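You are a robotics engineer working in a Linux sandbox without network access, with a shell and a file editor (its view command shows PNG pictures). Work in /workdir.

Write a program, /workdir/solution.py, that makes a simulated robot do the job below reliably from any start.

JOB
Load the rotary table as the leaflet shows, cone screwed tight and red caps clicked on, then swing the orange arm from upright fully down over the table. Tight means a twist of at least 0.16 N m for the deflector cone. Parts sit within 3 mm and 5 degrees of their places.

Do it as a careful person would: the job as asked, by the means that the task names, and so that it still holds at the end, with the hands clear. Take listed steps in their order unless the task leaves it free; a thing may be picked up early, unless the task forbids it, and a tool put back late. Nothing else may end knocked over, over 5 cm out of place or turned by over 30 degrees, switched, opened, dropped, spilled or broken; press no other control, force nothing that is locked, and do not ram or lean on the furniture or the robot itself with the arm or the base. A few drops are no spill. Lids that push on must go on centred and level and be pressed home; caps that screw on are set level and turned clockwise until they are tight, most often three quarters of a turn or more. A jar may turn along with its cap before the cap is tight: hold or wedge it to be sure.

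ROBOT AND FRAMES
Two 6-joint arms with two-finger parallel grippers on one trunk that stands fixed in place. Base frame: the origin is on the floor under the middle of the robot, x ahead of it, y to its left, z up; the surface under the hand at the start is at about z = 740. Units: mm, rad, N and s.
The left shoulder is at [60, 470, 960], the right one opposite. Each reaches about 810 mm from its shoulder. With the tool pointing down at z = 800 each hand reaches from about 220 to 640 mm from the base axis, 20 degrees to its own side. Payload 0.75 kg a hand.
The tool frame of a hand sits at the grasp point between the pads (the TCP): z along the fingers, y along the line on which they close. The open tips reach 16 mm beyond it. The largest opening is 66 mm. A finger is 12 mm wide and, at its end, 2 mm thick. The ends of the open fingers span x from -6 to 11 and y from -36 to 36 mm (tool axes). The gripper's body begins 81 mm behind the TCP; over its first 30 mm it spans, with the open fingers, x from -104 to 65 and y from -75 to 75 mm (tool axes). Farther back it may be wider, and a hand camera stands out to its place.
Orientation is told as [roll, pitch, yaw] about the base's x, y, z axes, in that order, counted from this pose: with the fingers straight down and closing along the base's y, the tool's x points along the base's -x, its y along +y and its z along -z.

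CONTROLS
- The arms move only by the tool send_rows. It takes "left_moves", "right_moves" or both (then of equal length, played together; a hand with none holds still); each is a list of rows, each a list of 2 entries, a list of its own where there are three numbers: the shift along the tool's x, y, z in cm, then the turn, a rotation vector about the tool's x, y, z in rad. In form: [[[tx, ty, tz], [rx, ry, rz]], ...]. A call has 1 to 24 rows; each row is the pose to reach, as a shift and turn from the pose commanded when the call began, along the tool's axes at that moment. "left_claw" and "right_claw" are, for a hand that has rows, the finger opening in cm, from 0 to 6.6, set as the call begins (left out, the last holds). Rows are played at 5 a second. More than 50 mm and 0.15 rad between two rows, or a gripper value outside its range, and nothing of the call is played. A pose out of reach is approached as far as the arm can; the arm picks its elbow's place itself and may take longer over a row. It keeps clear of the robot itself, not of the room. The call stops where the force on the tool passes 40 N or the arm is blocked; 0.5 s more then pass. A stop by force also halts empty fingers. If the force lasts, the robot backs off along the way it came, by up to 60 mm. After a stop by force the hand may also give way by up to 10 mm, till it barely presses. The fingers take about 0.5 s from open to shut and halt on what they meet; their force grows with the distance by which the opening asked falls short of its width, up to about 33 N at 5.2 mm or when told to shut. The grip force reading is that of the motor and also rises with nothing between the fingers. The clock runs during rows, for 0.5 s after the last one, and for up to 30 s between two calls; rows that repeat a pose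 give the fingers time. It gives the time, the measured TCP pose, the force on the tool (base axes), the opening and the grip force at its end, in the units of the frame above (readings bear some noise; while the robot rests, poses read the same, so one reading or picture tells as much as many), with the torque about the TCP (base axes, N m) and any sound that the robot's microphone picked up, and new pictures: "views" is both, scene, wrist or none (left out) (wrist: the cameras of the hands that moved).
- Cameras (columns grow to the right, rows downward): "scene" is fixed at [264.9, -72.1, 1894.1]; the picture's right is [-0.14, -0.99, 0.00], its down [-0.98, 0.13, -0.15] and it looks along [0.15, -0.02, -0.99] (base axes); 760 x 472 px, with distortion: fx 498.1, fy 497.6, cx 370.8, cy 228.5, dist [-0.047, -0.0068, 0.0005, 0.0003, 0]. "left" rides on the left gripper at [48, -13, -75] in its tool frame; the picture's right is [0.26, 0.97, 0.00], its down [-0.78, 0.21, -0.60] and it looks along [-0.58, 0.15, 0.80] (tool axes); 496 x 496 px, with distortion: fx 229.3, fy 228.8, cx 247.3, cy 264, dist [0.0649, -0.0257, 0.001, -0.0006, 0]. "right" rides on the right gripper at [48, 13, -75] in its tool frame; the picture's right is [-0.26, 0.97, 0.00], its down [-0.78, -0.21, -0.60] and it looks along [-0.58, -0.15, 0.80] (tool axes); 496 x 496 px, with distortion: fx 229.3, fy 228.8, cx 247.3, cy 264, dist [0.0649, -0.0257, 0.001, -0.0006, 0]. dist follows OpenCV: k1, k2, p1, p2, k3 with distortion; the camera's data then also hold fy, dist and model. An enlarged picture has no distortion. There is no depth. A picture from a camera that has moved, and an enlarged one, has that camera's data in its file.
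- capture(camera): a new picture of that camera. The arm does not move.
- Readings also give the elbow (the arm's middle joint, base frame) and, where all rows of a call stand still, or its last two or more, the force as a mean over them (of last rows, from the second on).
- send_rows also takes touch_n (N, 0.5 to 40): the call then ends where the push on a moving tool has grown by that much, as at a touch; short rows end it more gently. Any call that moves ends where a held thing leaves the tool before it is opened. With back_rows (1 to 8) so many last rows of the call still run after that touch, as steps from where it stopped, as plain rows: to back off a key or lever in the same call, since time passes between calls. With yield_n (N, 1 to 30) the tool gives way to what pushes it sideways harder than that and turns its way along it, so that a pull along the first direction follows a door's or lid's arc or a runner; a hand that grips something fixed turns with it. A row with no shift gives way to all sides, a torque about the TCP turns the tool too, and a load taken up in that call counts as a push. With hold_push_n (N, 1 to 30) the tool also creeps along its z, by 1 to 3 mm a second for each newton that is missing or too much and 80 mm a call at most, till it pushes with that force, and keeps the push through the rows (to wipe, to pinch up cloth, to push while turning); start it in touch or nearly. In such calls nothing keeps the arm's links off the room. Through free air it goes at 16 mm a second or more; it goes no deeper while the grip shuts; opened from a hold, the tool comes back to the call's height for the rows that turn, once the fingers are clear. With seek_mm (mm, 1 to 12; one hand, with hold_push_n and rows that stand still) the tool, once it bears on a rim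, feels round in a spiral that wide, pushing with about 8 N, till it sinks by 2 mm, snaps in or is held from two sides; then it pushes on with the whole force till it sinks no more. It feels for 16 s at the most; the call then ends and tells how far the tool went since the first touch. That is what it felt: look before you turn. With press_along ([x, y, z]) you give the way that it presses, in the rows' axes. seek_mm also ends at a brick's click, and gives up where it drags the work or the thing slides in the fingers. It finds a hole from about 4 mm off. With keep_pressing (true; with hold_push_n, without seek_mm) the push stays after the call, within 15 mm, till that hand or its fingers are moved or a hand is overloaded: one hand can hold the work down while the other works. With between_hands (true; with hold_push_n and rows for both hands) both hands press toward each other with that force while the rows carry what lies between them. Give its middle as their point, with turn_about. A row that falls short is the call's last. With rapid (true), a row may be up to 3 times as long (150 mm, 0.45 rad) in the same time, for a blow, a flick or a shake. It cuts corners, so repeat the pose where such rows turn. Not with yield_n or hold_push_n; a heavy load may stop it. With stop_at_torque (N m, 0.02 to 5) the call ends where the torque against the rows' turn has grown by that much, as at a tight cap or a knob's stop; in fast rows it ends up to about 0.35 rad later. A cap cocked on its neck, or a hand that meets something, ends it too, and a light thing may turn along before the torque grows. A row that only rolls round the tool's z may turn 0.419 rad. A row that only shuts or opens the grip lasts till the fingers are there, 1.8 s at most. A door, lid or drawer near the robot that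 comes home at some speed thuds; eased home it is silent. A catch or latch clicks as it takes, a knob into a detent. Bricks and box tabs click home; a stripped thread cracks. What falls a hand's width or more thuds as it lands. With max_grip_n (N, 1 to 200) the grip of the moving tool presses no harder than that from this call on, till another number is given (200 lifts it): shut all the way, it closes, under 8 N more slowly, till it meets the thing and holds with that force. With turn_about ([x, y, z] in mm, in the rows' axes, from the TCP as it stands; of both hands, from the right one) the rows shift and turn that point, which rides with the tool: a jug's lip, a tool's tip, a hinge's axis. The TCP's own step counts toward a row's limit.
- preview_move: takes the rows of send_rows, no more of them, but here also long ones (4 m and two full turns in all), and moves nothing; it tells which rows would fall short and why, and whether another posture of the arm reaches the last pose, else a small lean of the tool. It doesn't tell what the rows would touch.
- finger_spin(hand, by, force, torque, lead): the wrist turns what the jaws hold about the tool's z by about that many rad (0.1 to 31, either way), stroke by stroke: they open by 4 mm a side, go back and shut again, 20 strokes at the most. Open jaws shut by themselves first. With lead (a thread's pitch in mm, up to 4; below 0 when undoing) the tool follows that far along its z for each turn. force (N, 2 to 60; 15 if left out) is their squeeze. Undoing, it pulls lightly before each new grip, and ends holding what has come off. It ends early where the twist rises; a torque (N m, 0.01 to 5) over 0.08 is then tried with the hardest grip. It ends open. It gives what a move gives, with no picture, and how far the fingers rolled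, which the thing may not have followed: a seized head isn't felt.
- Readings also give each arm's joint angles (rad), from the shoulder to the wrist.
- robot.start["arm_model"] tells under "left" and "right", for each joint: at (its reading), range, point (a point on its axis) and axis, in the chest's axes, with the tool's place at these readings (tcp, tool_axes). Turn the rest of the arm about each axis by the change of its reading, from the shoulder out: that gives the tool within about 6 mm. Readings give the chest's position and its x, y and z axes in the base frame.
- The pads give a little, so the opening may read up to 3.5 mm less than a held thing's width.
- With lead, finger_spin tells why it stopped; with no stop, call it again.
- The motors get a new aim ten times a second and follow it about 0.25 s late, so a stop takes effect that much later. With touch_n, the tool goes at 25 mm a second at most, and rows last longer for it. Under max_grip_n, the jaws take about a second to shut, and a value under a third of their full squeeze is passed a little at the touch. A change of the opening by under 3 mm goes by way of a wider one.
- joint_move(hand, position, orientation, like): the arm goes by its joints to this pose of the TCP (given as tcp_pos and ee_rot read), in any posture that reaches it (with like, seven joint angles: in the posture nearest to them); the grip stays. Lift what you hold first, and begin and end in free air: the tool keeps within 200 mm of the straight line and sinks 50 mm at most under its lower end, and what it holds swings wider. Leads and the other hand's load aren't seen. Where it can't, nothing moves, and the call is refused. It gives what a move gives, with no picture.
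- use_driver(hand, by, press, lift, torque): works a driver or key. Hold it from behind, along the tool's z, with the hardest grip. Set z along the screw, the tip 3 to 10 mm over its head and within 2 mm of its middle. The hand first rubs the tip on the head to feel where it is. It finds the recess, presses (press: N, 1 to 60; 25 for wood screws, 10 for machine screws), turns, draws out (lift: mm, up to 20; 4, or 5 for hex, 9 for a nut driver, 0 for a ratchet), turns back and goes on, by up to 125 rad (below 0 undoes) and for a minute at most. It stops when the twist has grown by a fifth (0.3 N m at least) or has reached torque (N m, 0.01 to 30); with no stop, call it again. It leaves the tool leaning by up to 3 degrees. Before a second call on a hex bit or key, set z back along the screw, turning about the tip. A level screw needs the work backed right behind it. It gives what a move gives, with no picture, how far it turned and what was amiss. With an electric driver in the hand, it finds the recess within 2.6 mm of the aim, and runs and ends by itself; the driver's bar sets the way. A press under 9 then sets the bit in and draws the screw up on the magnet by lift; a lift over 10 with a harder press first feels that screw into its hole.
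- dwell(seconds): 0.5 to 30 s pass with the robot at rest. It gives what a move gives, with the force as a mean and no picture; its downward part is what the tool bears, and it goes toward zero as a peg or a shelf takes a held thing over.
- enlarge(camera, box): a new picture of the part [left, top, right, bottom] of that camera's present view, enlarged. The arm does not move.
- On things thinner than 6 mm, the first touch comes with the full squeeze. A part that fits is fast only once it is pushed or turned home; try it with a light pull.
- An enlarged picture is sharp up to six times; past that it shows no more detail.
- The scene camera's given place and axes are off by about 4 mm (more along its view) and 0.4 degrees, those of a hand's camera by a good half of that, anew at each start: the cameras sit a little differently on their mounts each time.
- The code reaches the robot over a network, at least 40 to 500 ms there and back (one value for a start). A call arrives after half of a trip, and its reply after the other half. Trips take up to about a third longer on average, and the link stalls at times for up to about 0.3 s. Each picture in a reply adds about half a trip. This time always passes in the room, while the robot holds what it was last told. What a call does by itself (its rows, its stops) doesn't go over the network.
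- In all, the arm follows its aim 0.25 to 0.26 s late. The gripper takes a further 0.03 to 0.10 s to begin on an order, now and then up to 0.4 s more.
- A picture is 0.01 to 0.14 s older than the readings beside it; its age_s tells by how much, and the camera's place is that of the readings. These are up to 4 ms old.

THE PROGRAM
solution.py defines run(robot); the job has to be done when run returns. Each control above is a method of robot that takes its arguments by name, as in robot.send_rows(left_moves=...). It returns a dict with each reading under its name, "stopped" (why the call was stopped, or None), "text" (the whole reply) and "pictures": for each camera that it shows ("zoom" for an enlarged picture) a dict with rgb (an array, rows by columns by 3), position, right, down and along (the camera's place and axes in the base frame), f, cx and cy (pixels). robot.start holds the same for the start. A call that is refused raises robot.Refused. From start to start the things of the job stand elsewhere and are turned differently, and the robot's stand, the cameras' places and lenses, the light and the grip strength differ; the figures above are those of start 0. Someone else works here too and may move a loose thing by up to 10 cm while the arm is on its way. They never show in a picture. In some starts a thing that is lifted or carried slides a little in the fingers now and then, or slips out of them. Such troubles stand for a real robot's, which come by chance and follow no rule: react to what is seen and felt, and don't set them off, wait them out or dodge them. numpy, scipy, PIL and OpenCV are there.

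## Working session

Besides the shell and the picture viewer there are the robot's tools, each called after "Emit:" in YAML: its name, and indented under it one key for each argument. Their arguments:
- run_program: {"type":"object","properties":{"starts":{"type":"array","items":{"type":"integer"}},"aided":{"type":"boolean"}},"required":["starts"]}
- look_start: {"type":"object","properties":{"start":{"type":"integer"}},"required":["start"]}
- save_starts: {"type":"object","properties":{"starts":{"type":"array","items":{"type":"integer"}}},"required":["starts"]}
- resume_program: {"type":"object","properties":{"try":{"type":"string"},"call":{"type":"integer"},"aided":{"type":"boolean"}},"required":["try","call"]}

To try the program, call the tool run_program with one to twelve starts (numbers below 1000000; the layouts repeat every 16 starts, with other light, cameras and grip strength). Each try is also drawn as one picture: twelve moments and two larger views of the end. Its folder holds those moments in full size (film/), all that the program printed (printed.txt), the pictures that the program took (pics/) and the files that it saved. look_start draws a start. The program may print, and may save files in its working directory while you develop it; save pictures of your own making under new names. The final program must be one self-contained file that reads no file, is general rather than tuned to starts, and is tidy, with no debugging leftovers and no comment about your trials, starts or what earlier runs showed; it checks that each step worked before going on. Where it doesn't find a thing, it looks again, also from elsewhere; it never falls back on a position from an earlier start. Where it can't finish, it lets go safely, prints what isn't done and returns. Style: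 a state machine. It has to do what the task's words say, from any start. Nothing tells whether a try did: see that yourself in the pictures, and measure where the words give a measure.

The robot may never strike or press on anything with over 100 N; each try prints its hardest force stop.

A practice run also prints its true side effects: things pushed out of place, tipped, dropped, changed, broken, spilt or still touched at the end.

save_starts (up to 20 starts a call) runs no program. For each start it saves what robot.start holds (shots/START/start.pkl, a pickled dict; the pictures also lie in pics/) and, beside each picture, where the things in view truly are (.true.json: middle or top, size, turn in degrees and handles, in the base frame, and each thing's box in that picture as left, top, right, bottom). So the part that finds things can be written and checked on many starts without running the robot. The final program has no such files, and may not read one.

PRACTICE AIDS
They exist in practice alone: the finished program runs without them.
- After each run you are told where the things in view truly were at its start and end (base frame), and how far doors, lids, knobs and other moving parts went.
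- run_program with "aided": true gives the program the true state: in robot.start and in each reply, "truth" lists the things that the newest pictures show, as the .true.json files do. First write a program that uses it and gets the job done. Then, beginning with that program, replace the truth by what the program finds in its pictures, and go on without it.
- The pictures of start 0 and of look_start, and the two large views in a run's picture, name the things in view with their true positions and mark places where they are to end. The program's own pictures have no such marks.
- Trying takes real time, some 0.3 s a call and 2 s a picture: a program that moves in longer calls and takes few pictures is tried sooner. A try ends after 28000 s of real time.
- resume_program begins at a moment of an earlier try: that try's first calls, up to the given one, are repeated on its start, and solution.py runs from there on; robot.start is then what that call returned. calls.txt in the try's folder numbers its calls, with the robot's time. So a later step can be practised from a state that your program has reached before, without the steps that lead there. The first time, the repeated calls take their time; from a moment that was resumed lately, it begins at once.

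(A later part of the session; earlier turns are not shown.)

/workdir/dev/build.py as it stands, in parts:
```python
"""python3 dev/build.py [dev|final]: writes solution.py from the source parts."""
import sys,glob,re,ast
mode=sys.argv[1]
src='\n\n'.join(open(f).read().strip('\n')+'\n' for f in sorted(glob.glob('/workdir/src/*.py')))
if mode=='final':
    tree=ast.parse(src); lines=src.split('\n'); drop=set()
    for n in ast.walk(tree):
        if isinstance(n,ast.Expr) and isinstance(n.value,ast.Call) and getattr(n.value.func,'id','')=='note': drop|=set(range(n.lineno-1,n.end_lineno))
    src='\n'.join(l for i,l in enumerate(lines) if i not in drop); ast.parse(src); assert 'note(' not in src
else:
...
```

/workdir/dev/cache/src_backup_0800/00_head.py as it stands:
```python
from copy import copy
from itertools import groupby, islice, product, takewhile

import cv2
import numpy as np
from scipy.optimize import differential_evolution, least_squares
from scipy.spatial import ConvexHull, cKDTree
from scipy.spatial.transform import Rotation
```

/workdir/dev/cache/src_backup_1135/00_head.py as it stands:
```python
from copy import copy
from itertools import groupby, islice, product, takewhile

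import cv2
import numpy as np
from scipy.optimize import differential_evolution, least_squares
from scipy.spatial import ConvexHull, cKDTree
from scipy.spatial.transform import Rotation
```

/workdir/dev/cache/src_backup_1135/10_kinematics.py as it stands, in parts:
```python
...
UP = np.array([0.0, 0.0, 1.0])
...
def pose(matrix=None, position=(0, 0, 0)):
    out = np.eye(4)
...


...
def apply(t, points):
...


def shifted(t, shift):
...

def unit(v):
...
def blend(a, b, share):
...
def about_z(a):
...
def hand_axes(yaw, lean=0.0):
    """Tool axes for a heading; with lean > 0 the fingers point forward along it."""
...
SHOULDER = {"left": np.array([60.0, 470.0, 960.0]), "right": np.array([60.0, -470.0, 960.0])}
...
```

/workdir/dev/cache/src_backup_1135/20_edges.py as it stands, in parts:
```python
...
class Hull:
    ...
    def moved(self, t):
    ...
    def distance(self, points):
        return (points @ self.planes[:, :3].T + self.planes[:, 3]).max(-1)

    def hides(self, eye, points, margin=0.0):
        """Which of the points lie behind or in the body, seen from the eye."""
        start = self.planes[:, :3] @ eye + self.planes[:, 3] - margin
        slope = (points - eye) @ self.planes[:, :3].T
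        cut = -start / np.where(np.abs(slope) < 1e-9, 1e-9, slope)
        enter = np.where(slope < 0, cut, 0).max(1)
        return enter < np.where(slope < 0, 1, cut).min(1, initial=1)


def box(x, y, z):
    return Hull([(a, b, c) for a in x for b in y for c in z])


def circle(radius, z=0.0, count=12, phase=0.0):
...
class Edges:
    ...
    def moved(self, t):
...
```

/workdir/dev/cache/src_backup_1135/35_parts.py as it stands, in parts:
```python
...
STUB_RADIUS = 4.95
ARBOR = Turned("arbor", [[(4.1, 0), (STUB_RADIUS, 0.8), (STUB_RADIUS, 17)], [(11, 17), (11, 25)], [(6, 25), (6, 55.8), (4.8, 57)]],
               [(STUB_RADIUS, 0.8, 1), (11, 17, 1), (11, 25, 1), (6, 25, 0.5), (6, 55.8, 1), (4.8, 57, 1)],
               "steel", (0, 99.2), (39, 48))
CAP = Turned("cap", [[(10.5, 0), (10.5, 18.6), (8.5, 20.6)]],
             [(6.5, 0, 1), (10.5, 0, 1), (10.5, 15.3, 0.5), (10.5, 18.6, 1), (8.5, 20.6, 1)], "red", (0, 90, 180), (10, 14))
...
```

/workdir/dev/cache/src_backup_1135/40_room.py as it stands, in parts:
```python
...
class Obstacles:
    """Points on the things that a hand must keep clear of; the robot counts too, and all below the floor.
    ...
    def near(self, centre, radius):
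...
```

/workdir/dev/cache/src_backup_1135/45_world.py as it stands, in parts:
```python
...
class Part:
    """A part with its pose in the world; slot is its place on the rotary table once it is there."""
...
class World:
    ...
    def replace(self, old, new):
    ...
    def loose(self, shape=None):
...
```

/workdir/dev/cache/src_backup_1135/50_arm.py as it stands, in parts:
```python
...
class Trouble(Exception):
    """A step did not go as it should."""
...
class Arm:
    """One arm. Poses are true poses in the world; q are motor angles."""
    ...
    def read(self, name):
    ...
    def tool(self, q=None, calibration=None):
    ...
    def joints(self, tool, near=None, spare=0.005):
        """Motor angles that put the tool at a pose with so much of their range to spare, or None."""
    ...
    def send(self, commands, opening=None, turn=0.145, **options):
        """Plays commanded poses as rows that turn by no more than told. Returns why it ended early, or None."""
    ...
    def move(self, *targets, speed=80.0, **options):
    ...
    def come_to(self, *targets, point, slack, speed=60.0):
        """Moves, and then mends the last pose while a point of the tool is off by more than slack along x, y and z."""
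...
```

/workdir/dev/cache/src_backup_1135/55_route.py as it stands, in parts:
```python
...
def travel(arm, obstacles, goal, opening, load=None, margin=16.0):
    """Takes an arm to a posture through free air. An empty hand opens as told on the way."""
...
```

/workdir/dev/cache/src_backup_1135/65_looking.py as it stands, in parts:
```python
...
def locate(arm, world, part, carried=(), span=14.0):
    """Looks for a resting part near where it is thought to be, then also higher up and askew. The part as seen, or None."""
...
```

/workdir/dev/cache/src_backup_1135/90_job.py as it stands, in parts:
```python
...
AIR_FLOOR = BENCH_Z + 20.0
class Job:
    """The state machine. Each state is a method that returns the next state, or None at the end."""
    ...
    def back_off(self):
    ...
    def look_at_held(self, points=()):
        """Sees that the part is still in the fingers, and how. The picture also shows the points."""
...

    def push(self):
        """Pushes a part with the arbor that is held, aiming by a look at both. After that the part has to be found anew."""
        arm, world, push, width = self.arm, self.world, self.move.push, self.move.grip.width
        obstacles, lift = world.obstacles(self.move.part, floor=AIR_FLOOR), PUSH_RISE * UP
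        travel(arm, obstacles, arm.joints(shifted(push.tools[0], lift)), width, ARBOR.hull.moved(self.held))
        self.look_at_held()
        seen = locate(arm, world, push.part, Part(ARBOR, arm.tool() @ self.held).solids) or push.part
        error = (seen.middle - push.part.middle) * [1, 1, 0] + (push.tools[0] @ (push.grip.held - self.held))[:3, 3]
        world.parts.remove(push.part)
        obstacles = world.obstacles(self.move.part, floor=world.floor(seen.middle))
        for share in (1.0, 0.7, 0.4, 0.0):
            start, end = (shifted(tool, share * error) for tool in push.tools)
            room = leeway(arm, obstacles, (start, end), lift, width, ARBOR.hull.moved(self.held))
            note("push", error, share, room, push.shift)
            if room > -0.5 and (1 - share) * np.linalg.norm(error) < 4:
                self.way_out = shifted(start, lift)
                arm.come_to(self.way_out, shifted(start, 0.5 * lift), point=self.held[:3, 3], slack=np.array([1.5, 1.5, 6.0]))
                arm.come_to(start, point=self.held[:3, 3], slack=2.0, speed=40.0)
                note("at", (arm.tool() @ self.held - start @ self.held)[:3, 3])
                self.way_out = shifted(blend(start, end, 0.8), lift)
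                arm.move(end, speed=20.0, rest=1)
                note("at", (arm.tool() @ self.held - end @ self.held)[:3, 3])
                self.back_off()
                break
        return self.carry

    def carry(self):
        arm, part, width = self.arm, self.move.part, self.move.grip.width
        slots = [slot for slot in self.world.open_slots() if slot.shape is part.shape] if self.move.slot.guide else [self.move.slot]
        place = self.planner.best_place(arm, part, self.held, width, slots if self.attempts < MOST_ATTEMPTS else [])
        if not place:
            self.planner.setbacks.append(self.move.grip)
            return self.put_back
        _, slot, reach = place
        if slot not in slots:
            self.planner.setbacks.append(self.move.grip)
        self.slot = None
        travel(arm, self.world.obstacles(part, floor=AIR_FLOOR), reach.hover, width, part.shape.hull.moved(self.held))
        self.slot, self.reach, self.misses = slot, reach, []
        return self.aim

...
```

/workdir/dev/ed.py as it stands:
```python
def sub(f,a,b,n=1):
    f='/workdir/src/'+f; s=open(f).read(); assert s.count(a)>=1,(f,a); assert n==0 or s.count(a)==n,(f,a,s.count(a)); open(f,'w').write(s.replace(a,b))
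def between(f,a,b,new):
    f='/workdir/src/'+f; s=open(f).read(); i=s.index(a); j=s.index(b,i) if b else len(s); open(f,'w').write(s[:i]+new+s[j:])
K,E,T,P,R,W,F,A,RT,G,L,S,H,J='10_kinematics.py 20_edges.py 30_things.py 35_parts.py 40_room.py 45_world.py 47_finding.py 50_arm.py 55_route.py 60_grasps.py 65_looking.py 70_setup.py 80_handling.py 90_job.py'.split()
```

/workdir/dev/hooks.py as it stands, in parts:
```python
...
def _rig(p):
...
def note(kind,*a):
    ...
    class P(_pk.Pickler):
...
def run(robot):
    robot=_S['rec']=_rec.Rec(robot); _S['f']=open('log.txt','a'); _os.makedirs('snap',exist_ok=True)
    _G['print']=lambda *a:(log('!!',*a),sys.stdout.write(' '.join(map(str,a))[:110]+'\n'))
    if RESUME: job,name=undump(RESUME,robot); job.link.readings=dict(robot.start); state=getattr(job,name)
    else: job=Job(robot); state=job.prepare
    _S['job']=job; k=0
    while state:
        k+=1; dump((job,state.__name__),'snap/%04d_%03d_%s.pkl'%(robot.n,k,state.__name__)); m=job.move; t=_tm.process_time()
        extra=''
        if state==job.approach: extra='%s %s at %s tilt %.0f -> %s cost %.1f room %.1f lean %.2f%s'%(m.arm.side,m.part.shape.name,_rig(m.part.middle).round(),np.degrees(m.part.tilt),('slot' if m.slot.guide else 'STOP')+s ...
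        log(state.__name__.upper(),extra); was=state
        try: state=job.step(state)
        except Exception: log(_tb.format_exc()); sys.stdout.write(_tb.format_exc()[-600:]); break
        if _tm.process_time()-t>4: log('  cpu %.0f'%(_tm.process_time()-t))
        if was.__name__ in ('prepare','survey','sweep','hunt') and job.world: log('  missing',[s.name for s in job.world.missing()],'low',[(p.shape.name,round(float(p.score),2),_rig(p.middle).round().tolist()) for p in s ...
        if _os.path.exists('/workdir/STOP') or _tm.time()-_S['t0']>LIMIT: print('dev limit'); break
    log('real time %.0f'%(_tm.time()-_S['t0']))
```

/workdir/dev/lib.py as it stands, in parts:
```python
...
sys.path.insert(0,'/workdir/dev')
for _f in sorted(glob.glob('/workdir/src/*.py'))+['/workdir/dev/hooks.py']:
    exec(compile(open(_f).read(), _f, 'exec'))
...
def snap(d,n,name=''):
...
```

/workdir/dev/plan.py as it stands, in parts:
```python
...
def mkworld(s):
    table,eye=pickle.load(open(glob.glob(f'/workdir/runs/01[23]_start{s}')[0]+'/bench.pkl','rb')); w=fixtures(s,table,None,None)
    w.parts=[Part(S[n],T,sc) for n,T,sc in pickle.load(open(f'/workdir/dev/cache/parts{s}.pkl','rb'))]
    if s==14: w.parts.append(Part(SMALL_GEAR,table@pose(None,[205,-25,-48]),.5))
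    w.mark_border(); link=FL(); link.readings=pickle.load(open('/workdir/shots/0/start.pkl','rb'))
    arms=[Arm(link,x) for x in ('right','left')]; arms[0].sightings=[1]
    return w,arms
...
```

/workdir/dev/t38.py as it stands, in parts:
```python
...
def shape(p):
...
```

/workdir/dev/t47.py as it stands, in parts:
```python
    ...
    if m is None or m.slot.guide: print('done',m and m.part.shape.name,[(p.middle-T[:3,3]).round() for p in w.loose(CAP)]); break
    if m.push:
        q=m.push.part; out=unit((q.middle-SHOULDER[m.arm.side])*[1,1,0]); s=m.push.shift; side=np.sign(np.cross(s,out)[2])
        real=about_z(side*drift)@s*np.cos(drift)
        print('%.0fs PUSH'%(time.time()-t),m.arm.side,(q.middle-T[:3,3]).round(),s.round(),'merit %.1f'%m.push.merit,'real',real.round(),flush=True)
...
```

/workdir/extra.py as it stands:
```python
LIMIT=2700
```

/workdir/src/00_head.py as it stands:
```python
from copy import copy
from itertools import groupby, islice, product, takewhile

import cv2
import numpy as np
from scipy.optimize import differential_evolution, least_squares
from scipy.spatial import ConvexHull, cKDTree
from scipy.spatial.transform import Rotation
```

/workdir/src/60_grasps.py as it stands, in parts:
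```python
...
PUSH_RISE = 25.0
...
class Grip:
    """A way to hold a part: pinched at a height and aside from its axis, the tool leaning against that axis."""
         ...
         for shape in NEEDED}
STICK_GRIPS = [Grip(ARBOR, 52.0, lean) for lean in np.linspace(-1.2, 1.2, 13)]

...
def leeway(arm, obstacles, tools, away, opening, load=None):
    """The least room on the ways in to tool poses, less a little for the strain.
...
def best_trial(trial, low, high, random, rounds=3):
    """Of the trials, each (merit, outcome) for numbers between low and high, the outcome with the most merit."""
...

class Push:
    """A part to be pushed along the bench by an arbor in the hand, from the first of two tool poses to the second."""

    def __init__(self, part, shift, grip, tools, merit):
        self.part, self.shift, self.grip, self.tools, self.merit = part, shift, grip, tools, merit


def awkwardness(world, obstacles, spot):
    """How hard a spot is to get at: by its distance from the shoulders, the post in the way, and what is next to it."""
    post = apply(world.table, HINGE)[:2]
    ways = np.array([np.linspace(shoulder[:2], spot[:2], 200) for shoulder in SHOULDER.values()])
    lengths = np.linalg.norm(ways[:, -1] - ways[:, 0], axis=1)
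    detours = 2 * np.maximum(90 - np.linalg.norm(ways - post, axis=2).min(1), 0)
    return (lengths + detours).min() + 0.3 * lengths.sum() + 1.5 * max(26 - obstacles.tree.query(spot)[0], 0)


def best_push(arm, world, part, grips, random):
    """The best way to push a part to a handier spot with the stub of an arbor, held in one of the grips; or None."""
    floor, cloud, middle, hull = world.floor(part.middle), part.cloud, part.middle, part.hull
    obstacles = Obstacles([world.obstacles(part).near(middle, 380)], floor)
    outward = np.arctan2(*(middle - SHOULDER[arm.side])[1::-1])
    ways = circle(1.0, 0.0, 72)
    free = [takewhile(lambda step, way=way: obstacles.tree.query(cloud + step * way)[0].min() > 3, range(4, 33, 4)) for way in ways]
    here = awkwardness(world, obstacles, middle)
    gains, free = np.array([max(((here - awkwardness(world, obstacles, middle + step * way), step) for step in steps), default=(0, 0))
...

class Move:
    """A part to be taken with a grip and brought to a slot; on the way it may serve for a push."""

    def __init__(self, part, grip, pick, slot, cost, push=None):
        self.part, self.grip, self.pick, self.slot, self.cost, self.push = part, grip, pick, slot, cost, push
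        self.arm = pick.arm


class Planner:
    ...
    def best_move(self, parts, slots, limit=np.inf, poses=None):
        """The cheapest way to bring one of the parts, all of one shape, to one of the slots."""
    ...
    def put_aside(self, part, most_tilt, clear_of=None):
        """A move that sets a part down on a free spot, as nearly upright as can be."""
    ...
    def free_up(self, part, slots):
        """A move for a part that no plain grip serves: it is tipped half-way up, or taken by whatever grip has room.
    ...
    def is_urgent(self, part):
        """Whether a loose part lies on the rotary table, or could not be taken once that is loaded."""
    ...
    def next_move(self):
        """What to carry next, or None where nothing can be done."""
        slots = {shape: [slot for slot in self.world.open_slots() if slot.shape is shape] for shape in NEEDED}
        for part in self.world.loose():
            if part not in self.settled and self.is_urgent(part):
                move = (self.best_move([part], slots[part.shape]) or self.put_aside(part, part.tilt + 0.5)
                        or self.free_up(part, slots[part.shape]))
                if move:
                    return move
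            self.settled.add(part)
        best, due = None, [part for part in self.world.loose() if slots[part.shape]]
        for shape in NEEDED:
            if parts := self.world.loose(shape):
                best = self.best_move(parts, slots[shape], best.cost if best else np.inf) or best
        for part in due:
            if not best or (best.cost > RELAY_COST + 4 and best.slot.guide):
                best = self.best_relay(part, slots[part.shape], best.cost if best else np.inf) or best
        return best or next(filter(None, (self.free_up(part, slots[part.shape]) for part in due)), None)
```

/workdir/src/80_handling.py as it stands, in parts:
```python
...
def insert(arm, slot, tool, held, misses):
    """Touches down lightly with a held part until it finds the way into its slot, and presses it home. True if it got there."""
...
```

```bash
cd /workdir/dev; export OMP_NUM_THREADS=1 OPENBLAS_NUM_THREADS=1
cat > /tmp/e1.py <<'EOF'
import sys; sys.path.insert(0,'/workdir/dev')
from ed import *
sub(G,"Grip(ARBOR, 52.0, lean)","Grip(ARBOR, 54.0, lean)")
between(G,'class Push:','def awkwardness','''class Push:
    """A part to be pushed along the bench by an arbor in the hand, from the first of two tool poses to the second.

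    stance is how the hand is turned, leaned and rolled for it.
    """

    def __init__(self, part, grip, stance, tools, merit):
        self.part, self.grip, self.stance, self.tools, self.merit = part, grip, stance, tools, merit


''')
between(G,'def best_push(','class Move:','''def useful_pushes(world, obstacles, part):
    """The pushes, as (direction, length, gain), that take a part to a handier spot even if it strays a little."""
    ways, steps, cloud, middle = circle(1.0, 0.0, 120), np.arange(4, 33, 4), part.cloud, part.middle
    after = np.array([[awkwardness(world, obstacles, middle + step * way) for step in steps] for way in ways])
    free = np.cumprod([[obstacles.tree.query(cloud + step * way)[0].min() > 3 for step in steps] for way in ways], axis=1)
    gains = free * (awkwardness(world, obstacles, middle) - np.maximum(np.roll(after, 3, 0), np.roll(after, -3, 0)))
    order = np.roll(np.arange(len(ways)), -np.argmin(after[:, 0] * -1))
    return [(ways[k], steps[gains[k].argmax()], gains[k].max()) for k in order if gains[k].max() > 2]


def best_push(arm, world, part, grips, random, stance=None):
    """The best way to push a part with the stub of an arbor, held in one of the grips and, if told, near a stance; or None."""
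    floor, middle, hull = world.floor(part.middle), part.middle, part.hull
    obstacles = Obstacles([world.obstacles(part).near(middle, 380)], floor)
    outward = np.arctan2(*(middle - SHOULDER[arm.side])[1::-1])
    useful = useful_pushes(world, obstacles, part)

    def trial(x):
        choice, holding, share, rise, turn, lean, roll = x
        (way, length, gain), grip = useful[int(choice)], grips[int(holding)]
        hand = pose(hand_axes(outward + turn, lean) @ about_z(roll))
        stub = apply(hand @ grip.held, circle(STUB_RADIUS, 0.8, 24))
        front = stub[np.argmax(stub @ way)]
        touch = shifted(hand, (middle - front - part.shape.radius * way) * [1, 1, 0] + (floor + rise - stub[:, 2].min()) * UP)
        tools = [shifted(touch, -3.5 * way), shifted(touch, share * length * way)]
        room = leeway(arm, obstacles, tools, PUSH_RISE * UP, grip.width, ARBOR.hull.moved(grip.held))
        stick = touch @ grip.held
        collar_gap = hull.distance(apply(stick, ARBOR.cloud[ARBOR.cloud[:, 2] > 16])).min()
        room = min(room, 5) + 6 * min(collar_gap - 0.5, 0) - 60 * max(stick[:3, 2] @ way, 0)
        merit = room + (room > 0) * share * gain / 2.5 - 0.1 * rise - max(front[2] - stub[:, 2].min() + rise - 12, 0)
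        return merit, Push(part, grip, x[4:], tools, merit) if room > 0 else None

    low, high = ([-1.2, 0, -np.pi], [1.2, 1.25, np.pi]) if stance is None else (stance - 0.15, stance + 0.15)
    low, high = np.r_[0, 0, 0.4, 4, low], np.r_[len(useful) - 0.01, len(grips) - 0.01, 1, 9, high]
    return best_trial(trial, low, high, random, 4 if stance is None else 1) if useful and grips else None


''')
sub(G,"-np.argmin(after[:, 0] * -1)","-np.argmax(after[:, 0])")
between(J,'    def push(self):','    def carry(self):','''    def push(self):
        """Pushes a part with the arbor that is held, aiming by a look at both. After that the part has to be found anew."""
        arm, world, push, lift = self.arm, self.world, self.move.push, PUSH_RISE * UP
        obstacles, grip = world.obstacles(self.move.part, floor=AIR_FLOOR), copy(self.move.grip)
        travel(arm, obstacles, arm.joints(shifted(push.tools[0], lift)), grip.width, ARBOR.hull.moved(self.held))
        self.look_at_held()
        grip.held, seen = self.held, locate(arm, world, push.part, Part(ARBOR, arm.tool() @ self.held).solids) or push.part
        world.replace(push.part, seen)
        push = best_push(arm, world, seen, [grip], self.planner.random, push.stance)
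        world.parts.remove(seen)
        if push:
            start, end = push.tools
            note("push", seen.middle - world.table[:3, 3], (end - start)[:3, 3], push.merit)
            travel(arm, obstacles, arm.joints(shifted(start, lift)), grip.width, ARBOR.hull.moved(self.held))
            self.way_out = shifted(start, lift)
            arm.come_to(shifted(start, 0.5 * lift), point=self.held[:3, 3], slack=np.array([1.2, 1.2, 6.0]))
            arm.come_to(start, point=self.held[:3, 3], slack=np.array([1.2, 1.2, 2.5]), speed=40.0)
            note("at", (arm.tool() @ self.held - start @ self.held)[:3, 3])
            self.way_out = shifted(blend(start, end, 0.8), lift)
            arm.move(end, speed=20.0, rest=1)
            note("at", (arm.tool() @ self.held - end @ self.held)[:3, 3])
            self.back_off()
        return self.carry

''')
sub('00_head.py',", takewhile","")
s=open('/workdir/dev/hooks.py').read().replace("m.push.shift.round()","(m.push.tools[1]-m.push.tools[0])[:3,3].round()"); open('/workdir/dev/hooks.py','w').write(s)
s=open('/workdir/dev/plan.py').read().replace("        if m.push:\n","        if m.push:\n            d=(m.push.tools[1]-m.push.tools[0])[:3,3]; m.push.shift=d-3.5*unit(d)\n"); open('/workdir/dev/plan.py','w').write(s)
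s=open('/workdir/dev/t47.py').read().replace("s=m.push.shift;","s=(m.push.tools[1]-m.push.tools[0])[:3,3]; s=s-3.5*unit(s);"); open('/workdir/dev/t47.py','w').write(s)
EOF
python3 /tmp/e1.py; grep -A12 -E '^\[(121|168) .*push' ../runs/028_start25/log.txt | grep -E ' at |push' | cut -c1-120
cat > /tmp/prof.py <<'EOF'
import sys; sys.path.insert(0,'/workdir/dev')
from lib import *
import cProfile,pstats
job=snap('/workdir/runs/028_start25',46,'choose'); w=job.world; P=job.planner; part=max(w.loose(CAP),key=lambda p:p.middle[0]-p.middle[1])
cProfile.run('p=best_push(P.arms[0],w,part,STICK_GRIPS,P.random)','/tmp/p.out'); print(P.arms[0].side,p and ((p.tools[1]-p.tools[0])[:3,3],p.merit,p.stance))
pstats.Stats('/tmp/p.out').sort_stats('tottime').print_stats(14)
EOF
python3 /tmp/prof.py | grep -v '^$' | cut -c1-150
```

```text
[121 261]   push [ 0.34 -1.84 -0.23] 1.0 -19.64 [15.56 26.96  0.  ]
[121 261]   push [ 0.34 -1.84 -0.23] 0.7 -18.87 [15.56 26.96  0.  ]
[121 261]   push [ 0.34 -1.84 -0.23] 0.4 -18.11 [15.56 26.96  0.  ]
[121 261]   push [ 0.34 -1.84 -0.23] 0.0 7.0 [15.56 26.96  0.  ]
[123 264]   at [-0.31  0.21 -1.82]
[124 268]   at [-1.05  0.98 -2.4 ]
[127 274]   in hand arbor score 0.33 at [-72.8 407.3  18.4] moved [-0.07 -0.07 -0.1 ] turn 0.2 tilt 0.2 zoom 3.0
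[133 282]   locate arbor score 0.34 at [-74.1 405.7 -20.8] moved [-0.72  0.09  0.86] turn 0.3 tilt 0.1 zoom 5.0
[168 389]   push [ 0.2   0.6  -0.71] 1.0 5.55 [14.03 24.3   0.  ]
[172 395]   at [ 0.11  1.09 -0.48]
[173 399]   at [-1.31  1.   -1.49]
[176 404]   in hand arbor score 0.35 at [-146.5  250.6   20.2] moved [-0.06 -0.09 -0.15] turn 0.2 tilt 0.2 zoom 3.0
[182 412]   locate arbor score 0.44 at [-145.1  253.8  -20.2] moved [ 0.06  0.95 -0.73] turn 0.2 tilt 0.1 zoom 5.0
left None
Wed Dec 23 11:53:23 2026    /tmp/p.out
         6885823 function calls (6868475 primitive calls) in 52.319 seconds
   Ordered by: internal time
   List reduced from 393 to 14 due to restriction <14>
   ncalls  tottime  percall  cumtime  percall filename:lineno(function)
   475543   17.237    0.000   17.237    0.000 {method 'reduce' of 'numpy.ufunc' objects}
   233515   13.142    0.000   30.115    0.000 /workdir/src/20_edges.py:111(distance)
    20578    3.290    0.000   42.856    0.002 /workdir/src/40_room.py:55(clearance)
    20579    3.000    0.000    4.400    0.000 /workdir/src/40_room.py:51(near)
   104772    1.559    0.000    1.629    0.000 /workdir/src/10_kinematics.py:27(apply)
    34582    1.391    0.000    2.870    0.000 /workdir/src/10_kinematics.py:116(solve_joints)
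    20579    1.320    0.000    1.320    0.000 {built-in method numpy._core._multiarray_umath.c_einsum}
     7157    0.697    0.000   50.815    0.007 /workdir/src/60_grasps.py:196(trial)
   123468    0.438    0.000   11.230    0.000 /workdir/src/40_room.py:69(<genexpr>)
     1566    0.347    0.000    0.736    0.000 /workdir/src/40_room.py:78(arm_clearance)
```

```bash
cd /workdir/dev; export OMP_NUM_THREADS=1 OPENBLAS_NUM_THREADS=1
grep -n '\.distance(' ../src/*.py | cut -c1-170
cat > /tmp/e1.py <<'EOF'
import sys; sys.path.insert(0,'/workdir/dev')
from ed import *
sub(E,"        return (points @ self.planes[:, :3].T + self.planes[:, 3]).max(-1)\n","        return (self.planes[:, :3] @ points.T + self.planes[:, 3:]).max(0)\n")
between(E,"        start = self.planes[:, :3] @ eye","def box(","""        start = (self.planes[:, :3] @ eye + self.planes[:, 3] - margin)[:, None]
        slope = self.planes[:, :3] @ (points - eye).T
        cut = -start / np.where(np.abs(slope) < 1e-9, 1e-9, slope)
        enter = np.where(slope < 0, cut, 0).max(0)
        return enter < np.where(slope < 0, 1, cut).min(0, initial=1)


""")
between(G,"        for part in self.world.loose():\n            if part not in self.settled","        best, due =","""        for part in [part for part in self.world.loose() if part not in self.settled]:
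            if not self.is_urgent(part):
                self.settled.add(part)
            elif move := (self.best_move([part], slots[part.shape]) or self.put_aside(part, part.tilt + 0.5)
                          or self.free_up(part, slots[part.shape])):
                return move
        self.settled.update(self.world.loose())
""")
EOF
python3 /tmp/e1.py; python3 /tmp/prof.py | grep -v '^$' | cut -c1-150 | head -12
nohup python3 -u t47.py 0.2 > /tmp/t47.txt 2>&1 &
nohup python3 -u plan.py 0 > /tmp/p0.txt 2>&1 &
sleep 330; cat /tmp/t47.txt /tmp/p0.txt | cut -c1-300
```

```text
../src/40_room.py:64:                   *(hull.distance(np.vstack([corners, fingers])).min() - 12 for hull in ROBOT[side]))
../src/40_room.py:68:        gaps = np.concatenate([[room], *(hull.distance(folded) for hull in FINGER), load.distance(front) if load else [],
../src/40_room.py:69:                               *(hull.distance(back) - BODY_MARGIN for hull in HAND[side])])
../src/40_room.py:76:        return swept.distance(np.c_[x, np.abs(y), z]).min(initial=40.0)
../src/45_world.py:125:        return all(knob.distance(part.cloud).min() > -1.5 or np.linalg.norm((knob.corners.mean(0) - part.middle)[:2]) < 3
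../src/47_finding.py:146:            or (a.hull.distance(b.cloud) < -2).mean() > 0.25)
../src/60_grasps.py:206:        collar_gap = hull.distance(apply(stick, ARBOR.cloud[ARBOR.cloud[:, 2] > 16])).min()
../src/60_grasps.py:272:        inside = -world.border.distance(grid * [1, 1, 0])
../src/70_setup.py:118:        points = points[np.all([hull.distance(points) > 8 for hull in world.bulk], axis=0)] if len(points) else points
left None
Wed Dec 23 11:54:26 2026    /tmp/p.out
         6885823 function calls (6868475 primitive calls) in 40.184 seconds
   Ordered by: internal time
   List reduced from 393 to 14 due to restriction <14>
   ncalls  tottime  percall  cumtime  percall filename:lineno(function)
   233515   13.391    0.000   16.404    0.000 /workdir/src/20_edges.py:111(distance)
    20578    3.468    0.000   29.956    0.001 /workdir/src/40_room.py:55(clearance)
   475543    3.339    0.000    3.339    0.000 {method 'reduce' of 'numpy.ufunc' objects}
    20579    3.234    0.000    4.714    0.000 /workdir/src/40_room.py:51(near)
   104772    1.751    0.000    1.828    0.000 /workdir/src/10_kinematics.py:27(apply)
    34582    1.423    0.000    2.956    0.000 /workdir/src/10_kinematics.py:116(solve_joints)
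120s PUSH right [151.  63. -38.] [-23.  16.   0.] merit 25.3 real [-18.  20.   0.]
26s left cap [132.  83. -38.] -> [-150.   30.  -48.] -4.449290004013449 6.251699309789311
70s PUSH right [201.  68. -38.] [ 1. 22.  0.] merit 4.6 real [ 5. 21.  0.]
77s PUSH left [206.  89. -38.] [-22. -10.   0.] merit 10.1 real [-19. -14.   0.]
PUSH right cap [153.  74.] by [-13.  29.] merit 23.4 
PUSH right cap [140. 103.] by [-7.  3.] merit 7.7 
0 [ 506. -168.] t 250 worst 106.0 PUSH right cap [153.  74.] by [-13.  29.] merit 23.4  PUSH right cap [140. 103.] by [-7.  3.] merit 7.7  ca~[ -10. -230.]:-0.6T1.9 co:6.2l0.70 ar:0.1 ar:0.5 ar:1.3 ar:1.4 Lar:4.4l0.70 Lar:7.1l-0.85 sm:0.5 la:0.5 la:1.9 sm:2.2 sm:2.3 la:5.6l0.70 ca:0.8 ca:1.2 Lca:6.0
```

```bash
cd /workdir; cat > dev/drops.py <<'EOF'

# dev experiment: let parts fall now and then
LIMIT=2400
_rnd=np.random.default_rng(int(_os.getcwd().split('start')[-1])); _S['drops']=0
_carry,_fly=Job.carry,Arm.fly
def _drop(arm,what):
    _S['drops']+=1; j=_S['job']; log('!! DROP',what,j.move.part.shape.name,_rig((arm.tool()@j.held)[:3,3]).round())
    arm.send([arm.command]*2,arm.width+12); arm.grip(); raise Trouble('dropped')
def carry(self):
    _S['mid']=False
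    if self.attempts==0 and _S['drops']<8 and _rnd.uniform()<P_DROP:
        if _rnd.uniform()<0.45: _drop(self.arm,'lift')
        _S['mid']=True
    return _carry(self)
def fly(self,path,speeds,opening=None):
    if _S.get('mid') and len(path)>2:
        _S['mid']=False; k=int(_rnd.integers(1,len(path))); _fly(self,path[:k],speeds[:k],opening); _drop(self,'mid')
    return _fly(self,path,speeds,opening)
Job.carry,Arm.fly,P_DROP=carry,fly,0.3
EOF
sleep 200; cat /tmp/t47.txt | cut -c1-300
```

```text
120s PUSH right [151.  63. -38.] [-23.  16.   0.] merit 25.3 real [-18.  20.   0.]
26s left cap [132.  83. -38.] -> [-150.   30.  -48.] -4.449290004013449 6.251699309789311
70s PUSH right [201.  68. -38.] [ 1. 22.  0.] merit 4.6 real [ 5. 21.  0.]
77s PUSH left [206.  89. -38.] [-22. -10.   0.] merit 10.1 real [-19. -14.   0.]
112s PUSH right [187.  75. -38.] [-7. 31.  0.] merit 14.1 real [-0. 31.  0.]
94s PUSH left [187. 106. -38.] [-31.   5.   0.] merit 19.8 real [-31.  -1.   0.]
done cone [array([-159.,  120.,  -38.]), array([-29., 408., -38.]), array([-150.,   30.,  -38.]), array([219., 399., -38.]), array([ 36., 319., -34.]), array([155., 105., -38.])]
```

```bash
cd /workdir; echo "LIMIT=2400" > extra.py; python3 dev/build.py dev extra.py; rm -f STOP
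```

```text
2788 lines
```

Emit:
run_program:
  starts: [41]

```text
start 41: the program ran to its end; ended at 1643 s after 817 calls; force stops 0; side effects: none; picture: runs/030_start41/film.png
truly, at the start (base frame, mm): arbor middle [446.0, 174.0, 768.0], turned 111.0 degrees; large gear middle [313.0, -161.0, 748.0], turned 28.0 degrees; arbor middle [291.0, 44.0, 768.0], turned 106.0 degrees; small gear middle [385.0, -486.0, 752.0], turned -102.0 degrees; arbor middle [381.0, 286.0, 768.0], turned -106.0 degrees; large gear middle [612.0, -271.0, 748.0], turned 144.0 degrees; arbor middle [309.0, 243.0, 768.0], turned 164.0 degrees; small gear middle [564.0, -512.0, 748.0], turned 0.0 degrees; arbor middle [486.0, 20.0, 768.0], turned 32.0 degrees; large gear middle [365.0, -317.0, 752.0], turned -27.0 degrees; arbor middle [308.0, 132.0, 768.0], turned -40.0 degrees; small gear middle [504.0, -603.0, 748.0], turned 40.0 degrees; mask cap middle [489.0, 199.0, 754.0], turned 20.0 degrees; mask cap middle [296.0, -1.0, 750.0], turned -87.0 degrees; mask cap middle [605.0, -56.0, 750.0], turned -159.0 degrees; mask cap middle [655.0, -51.0, 750.0], turned 115.0 degrees
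truly, at the end (base frame, mm): arbor middle [523.0, -159.0, 817.0], turned 94.0 degrees; large gear middle [455.0, -198.0, 822.0], turned 68.0 degrees; small gear middle [455.0, -42.0, 822.0], turned 96.0 degrees; large gear middle [522.0, -81.0, 822.0], turned 158.0 degrees; arbor middle [387.0, -159.0, 817.0], turned 0.0 degrees; small gear middle [523.0, -159.0, 822.0], turned 28.0 degrees; large gear middle [388.0, -81.0, 822.0], turned -117.0 degrees; small gear middle [387.0, -159.0, 822.0], turned 100.0 degrees; mask cap middle [523.0, -159.0, 841.0], turned 121.0 degrees; mask cap middle [455.0, -198.0, 841.0], turned -117.0 degrees; mask cap middle [387.0, -159.0, 841.0], turned -169.0 degrees; mask cap middle [523.0, -81.0, 841.0], turned 128.0 degrees; mask cap middle [455.0, -42.0, 841.0], turned -158.0 degrees; mask cap middle [387.0, -81.0, 841.0], turned -72.0 degrees; deflector cone middle [455.0, -120.0, 817.0], turned -112.0 degrees
The table is loaded and the orange arm is down.
```

```bash
cd /workdir; grep -E 'APPROACH|!!|SWEEP|HUNT|VERIFY|push|cpu|real' runs/030_start41/log.txt | sed 's/  */ /g' | cut -c1-170 | head -70; cp dev/drops.py extra.py; python3 dev/build.py dev extra.py
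```

```text
[18 5] cpu 17
[44 100] cpu 13
[44 100] cpu 78
[44 100] APPROACH left arbor at [-146. 363. -19.] tilt 0 -> STOP[-146. 363. -48.] cost -18.4 room 10.5 lean 0.80 PUSH cap [150. 63. -38.] by [-23. 2. 0.]
[76 172] push [150.3 63.58 -38. ] [-22.62 6.06 0. ] 19.43
[84 196] cpu 11
[128 237] cpu 7
[128 237] cpu 78
[128 237] APPROACH right arbor at [-164. 164. -19.] tilt 0 -> STOP[-164. 164. -48.] cost -5.7 room 29.4 lean 0.20 PUSH cap [200. 69. -38.] by [ 3. 17. 0.]
[137 289] push [200.1 70.33 -37.35] [ 3.37 21.3 0. ] 5.92
[144 316] cpu 16
[163 334] cpu 6
[163 334] cpu 13
[163 334] APPROACH left cap at [129. 68. -38.] tilt 0 -> STOP[-150. 30. -48.] cost -0.4 room 2.1 lean 0.93 TIGHT
[179 383] cpu 53
[179 383] APPROACH left arbor at [-146. 252. -19.] tilt 0 -> STOP[-146. 252. -48.] cost -8.3 room 28.1 lean 0.60 PUSH cap [204. 85. -38.] by [-18. -8. 0.]
[191 440] push [203.77 85.22 -38.41] [-22.07 -7.17 0. ] 9.42
[197 460] cpu 8
[217 482] cpu 5
[217 482] cpu 73
[217 482] APPROACH right arbor at [-165. 162. -21.] tilt 0 -> STOP[-165. 162. -50.] cost -14.2 room 22.1 lean -0.20 PUSH cap [186. 78. -38.] by [-9. 34. 0.]
[226 533] push [185.64 77.53 -37.92] [-9.18 34.28 0. ] 13.8
[232 562] cpu 18
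[251 580] cpu 4
[251 580] cpu 8
[251 580] APPROACH left cap at [179. 107. -38.] tilt 0 -> STOP[-150. 70. -48.] cost -0.1 room 8.4 lean 0.96 TIGHT
[257 606] cpu 63
[257 606] APPROACH left arbor at [-74. 406. -20.] tilt 0 -> STOP[-74. 406. -48.] cost -20.4 room 34.3 lean 1.00 PUSH cap [179. 107. -38.] by [-34. 7. 0.]
[278 665] push [178.83 107.24 -38.32] [-32.42 14.43 0. ] 21.72
[297 705] cpu 9
[337 743] cpu 5
[337 743] APPROACH right cone at [-170. -318. -31.] tilt 0 -> slot[ 0. 0. 15.] cost 1.6 room 21.7 lean -0.00
[402 885] APPROACH right arbor at [-166. 163. -21.] tilt 0 -> slot[ 0. -78. 1.] cost 0.4 room 19.9 lean -0.00
[419 912] APPROACH left arbor at [ 31. 140. -19.] tilt 0 -> slot[-0. 78. 1.] cost 2.4 room 12.6 lean 0.55
[437 943] APPROACH left arbor at [-147. 252. -20.] tilt 0 -> slot[-68. 39. 1.] cost 2.9 room 17.9 lean 0.55
[466 991] APPROACH left arbor at [-76. 406. -20.] tilt 0 -> slot[68. 39. 1.] cost 3.9 room 28.7 lean 0.85
[505 1042] APPROACH left arbor at [-148. 363. -21.] tilt 0 -> slot[-68. -39. 1.] cost 4.1 room 28.9 lean 0.70
[524 1077] APPROACH right arbor at [ -9. 294. -20.] tilt 0 -> slot[ 68. -39. 1.] cost 10.5 room 13.7 lean 1.00
[568 1141] APPROACH right large gear at [-142. -41. -40.] tilt 0 -> slot[ 0. -78. 26.] cost 0.3 room 12.8 lean -0.00
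[585 1172] APPROACH right small gear at [ 49. -483. -40.] tilt 0 -> slot[-68. -39. 26.] cost 0.5 room 21.8 lean -0.00
[603 1204] APPROACH right large gear at [ 157. -151. -40.] tilt 0 -> slot[68. 39. 26.] cost 0.9 room 15.3 lean 0.30
[622 1239] APPROACH right small gear at [ 108. -392. -40.] tilt 0 -> slot[ 68. -39. 26.] cost 2.1 room 15.5 lean 0.30
[641 1273] APPROACH right small gear at [ -70. -366. -36.] tilt 0 -> slot[-0. 78. 26.] cost 1.7 room 15.6 lean 0.30
[660 1310] APPROACH right large gear at [ -90. -197. -36.] tilt 0 -> slot[-68. 39. 26.] cost 7.1 room 3.6 lean -0.00
[680 1346] APPROACH right cap at [-159. 119. -38.] tilt 0 -> slot[ 0. -78. 42.] cost 0.8 room 15.7 lean -0.00
[697 1377] APPROACH right cap at [-149. 31. -38.] tilt 0 -> slot[-68. -39. 42.] cost 1.4 room 10.9 lean -0.00
[713 1403] APPROACH left cap at [217. 400. -38.] tilt 0 -> slot[-0. 78. 42.] cost 4.1 room 29.4 lean 0.55
[730 1436] APPROACH left cap at [-32. 408. -38.] tilt 0 -> slot[-68. 39. 42.] cost 4.6 room 26.2 lean 0.55
[749 1472] cpu 10
[749 1472] APPROACH left cap at [147. 118. -38.] tilt 0 -> slot[68. 39. 42.] cost 11.9 room 4.1 lean 0.70
[751 1486] cpu 16
[751 1486] APPROACH left cap at [147. 118. -38.] tilt 1 -> slot[68. 39. 42.] cost 14.8 room 2.4 lean 0.85
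[767 1527] cpu 12
[767 1527] APPROACH left cap at [ 34. 319. -34.] tilt 0 -> STOP[-150. 50. -48.] cost 17.2 room 3.2 lean 0.30
[783 1570] APPROACH right cap at [-150. 52. -38.] tilt 1 -> slot[ 68. -39. 42.] cost 3.4 room 23.1 lean 0.30
[817 1643] !! The table is loaded and the orange arm is down.
[817 1643] real time 1437
2806 lines
```

View /workdir/runs/030_start41/film.png

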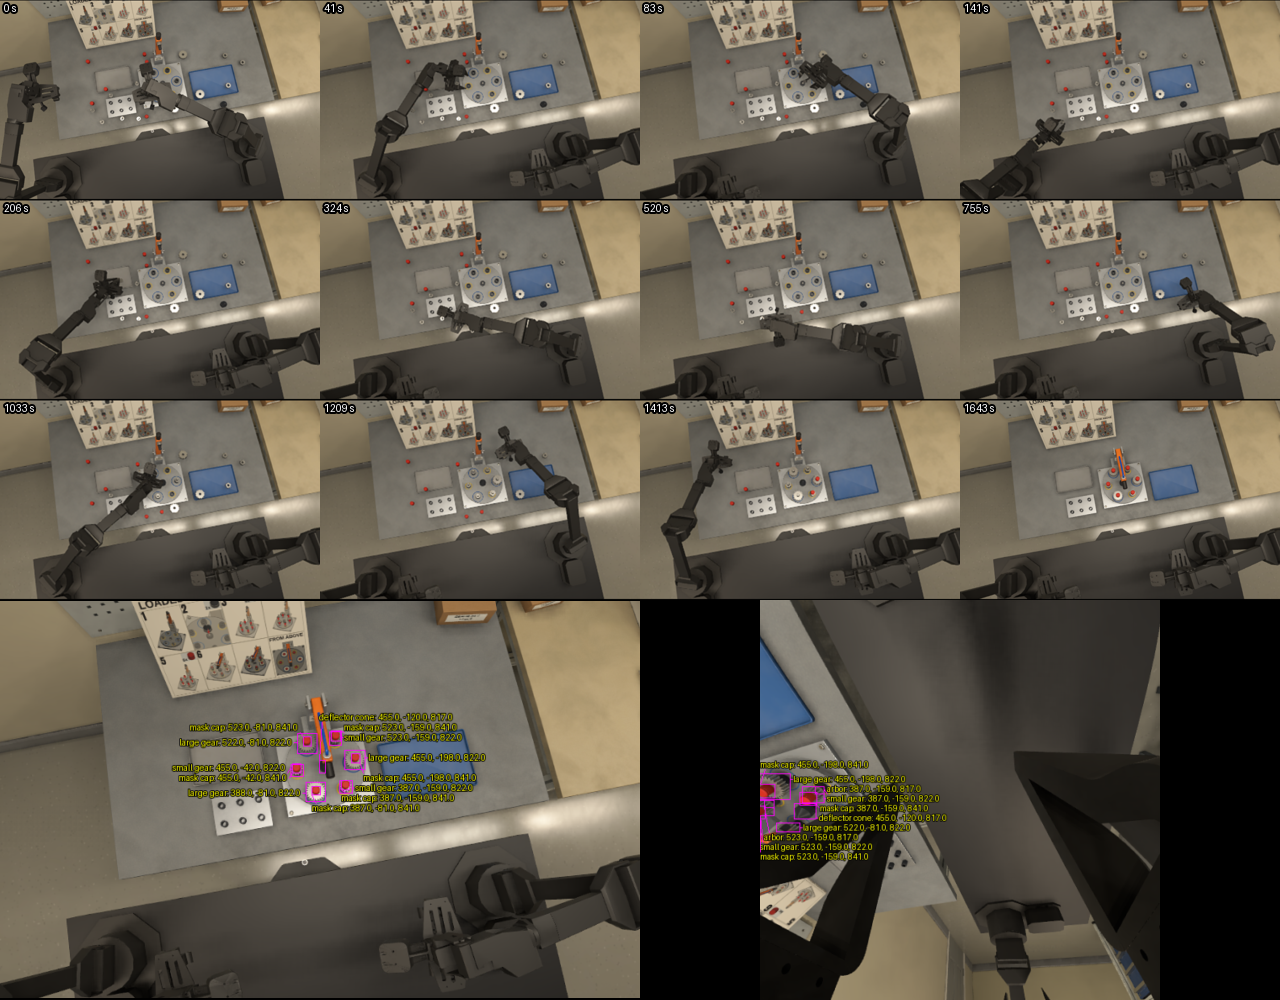

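Emit:
run_program:
  starts: [18]

```text
start 18: the program ran to its end; ended at 1047 s after 654 calls; force stops 0; side effects: none; picture: runs/031_start18/film.png
truly, at the start (base frame, mm): arbor middle [523.0, 127.0, 772.0], turned 3.0 degrees; large gear middle [576.0, -523.0, 748.0], turned -15.0 degrees; arbor middle [349.0, -72.0, 768.0], turned 42.0 degrees; small gear middle [305.0, -655.0, 748.0], turned 120.0 degrees; arbor middle [285.0, -21.0, 768.0], turned 174.0 degrees; large gear middle [312.0, -354.0, 748.0], turned 127.0 degrees; arbor middle [287.0, 141.0, 768.0], turned 131.0 degrees; small gear middle [289.0, -269.0, 748.0], turned 128.0 degrees; arbor middle [647.0, -127.0, 768.0], turned 10.0 degrees; large gear middle [546.0, -408.0, 748.0], turned -133.0 degrees; arbor middle [558.0, 197.0, 768.0], turned -142.0 degrees; small gear middle [455.0, -611.0, 752.0], turned 57.0 degrees; mask cap middle [528.0, 32.0, 754.0], turned -124.0 degrees; mask cap middle [672.0, 87.0, 750.0], turned 137.0 degrees; mask cap middle [636.0, 174.0, 750.0], turned -54.0 degrees; mask cap middle [421.0, 145.0, 750.0], turned 124.0 degrees
truly, at the end (base frame, mm): arbor middle [455.0, -142.0, 817.0], turned 50.0 degrees; large gear middle [387.0, -181.0, 822.0], turned 38.0 degrees; small gear middle [522.0, -259.0, 822.0], turned -114.0 degrees; large gear middle [522.0, -181.0, 822.0], turned -22.0 degrees; arbor middle [522.0, -259.0, 817.0], turned 163.0 degrees; small gear middle [455.0, -142.0, 822.0], turned 132.0 degrees; arbor middle [387.0, -259.0, 817.0], turned 57.0 degrees; large gear middle [455.0, -298.0, 822.0], turned -113.0 degrees; small gear middle [387.0, -259.0, 822.0], turned 159.0 degrees; mask cap middle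 [522.0, -259.0, 841.0], turned -61.0 degrees; mask cap middle [522.0, -181.0, 841.0], turned 122.0 degrees; mask cap middle [388.0, -181.0, 841.0], turned -130.0 degrees; mask cap middle [455.0, -142.0, 841.0], turned 109.0 degrees; mask cap middle [455.0, -298.0, 841.0], turned 163.0 degrees; mask cap middle [387.0, -259.0, 841.0], turned 46.0 degrees; deflector cone middle [455.0, -220.0, 817.0], turned 78.0 degrees
carry: dropped
carry: dropped
carry: dropped
carry: dropped
carry: dropped
The table is loaded and the orange arm is down.
```

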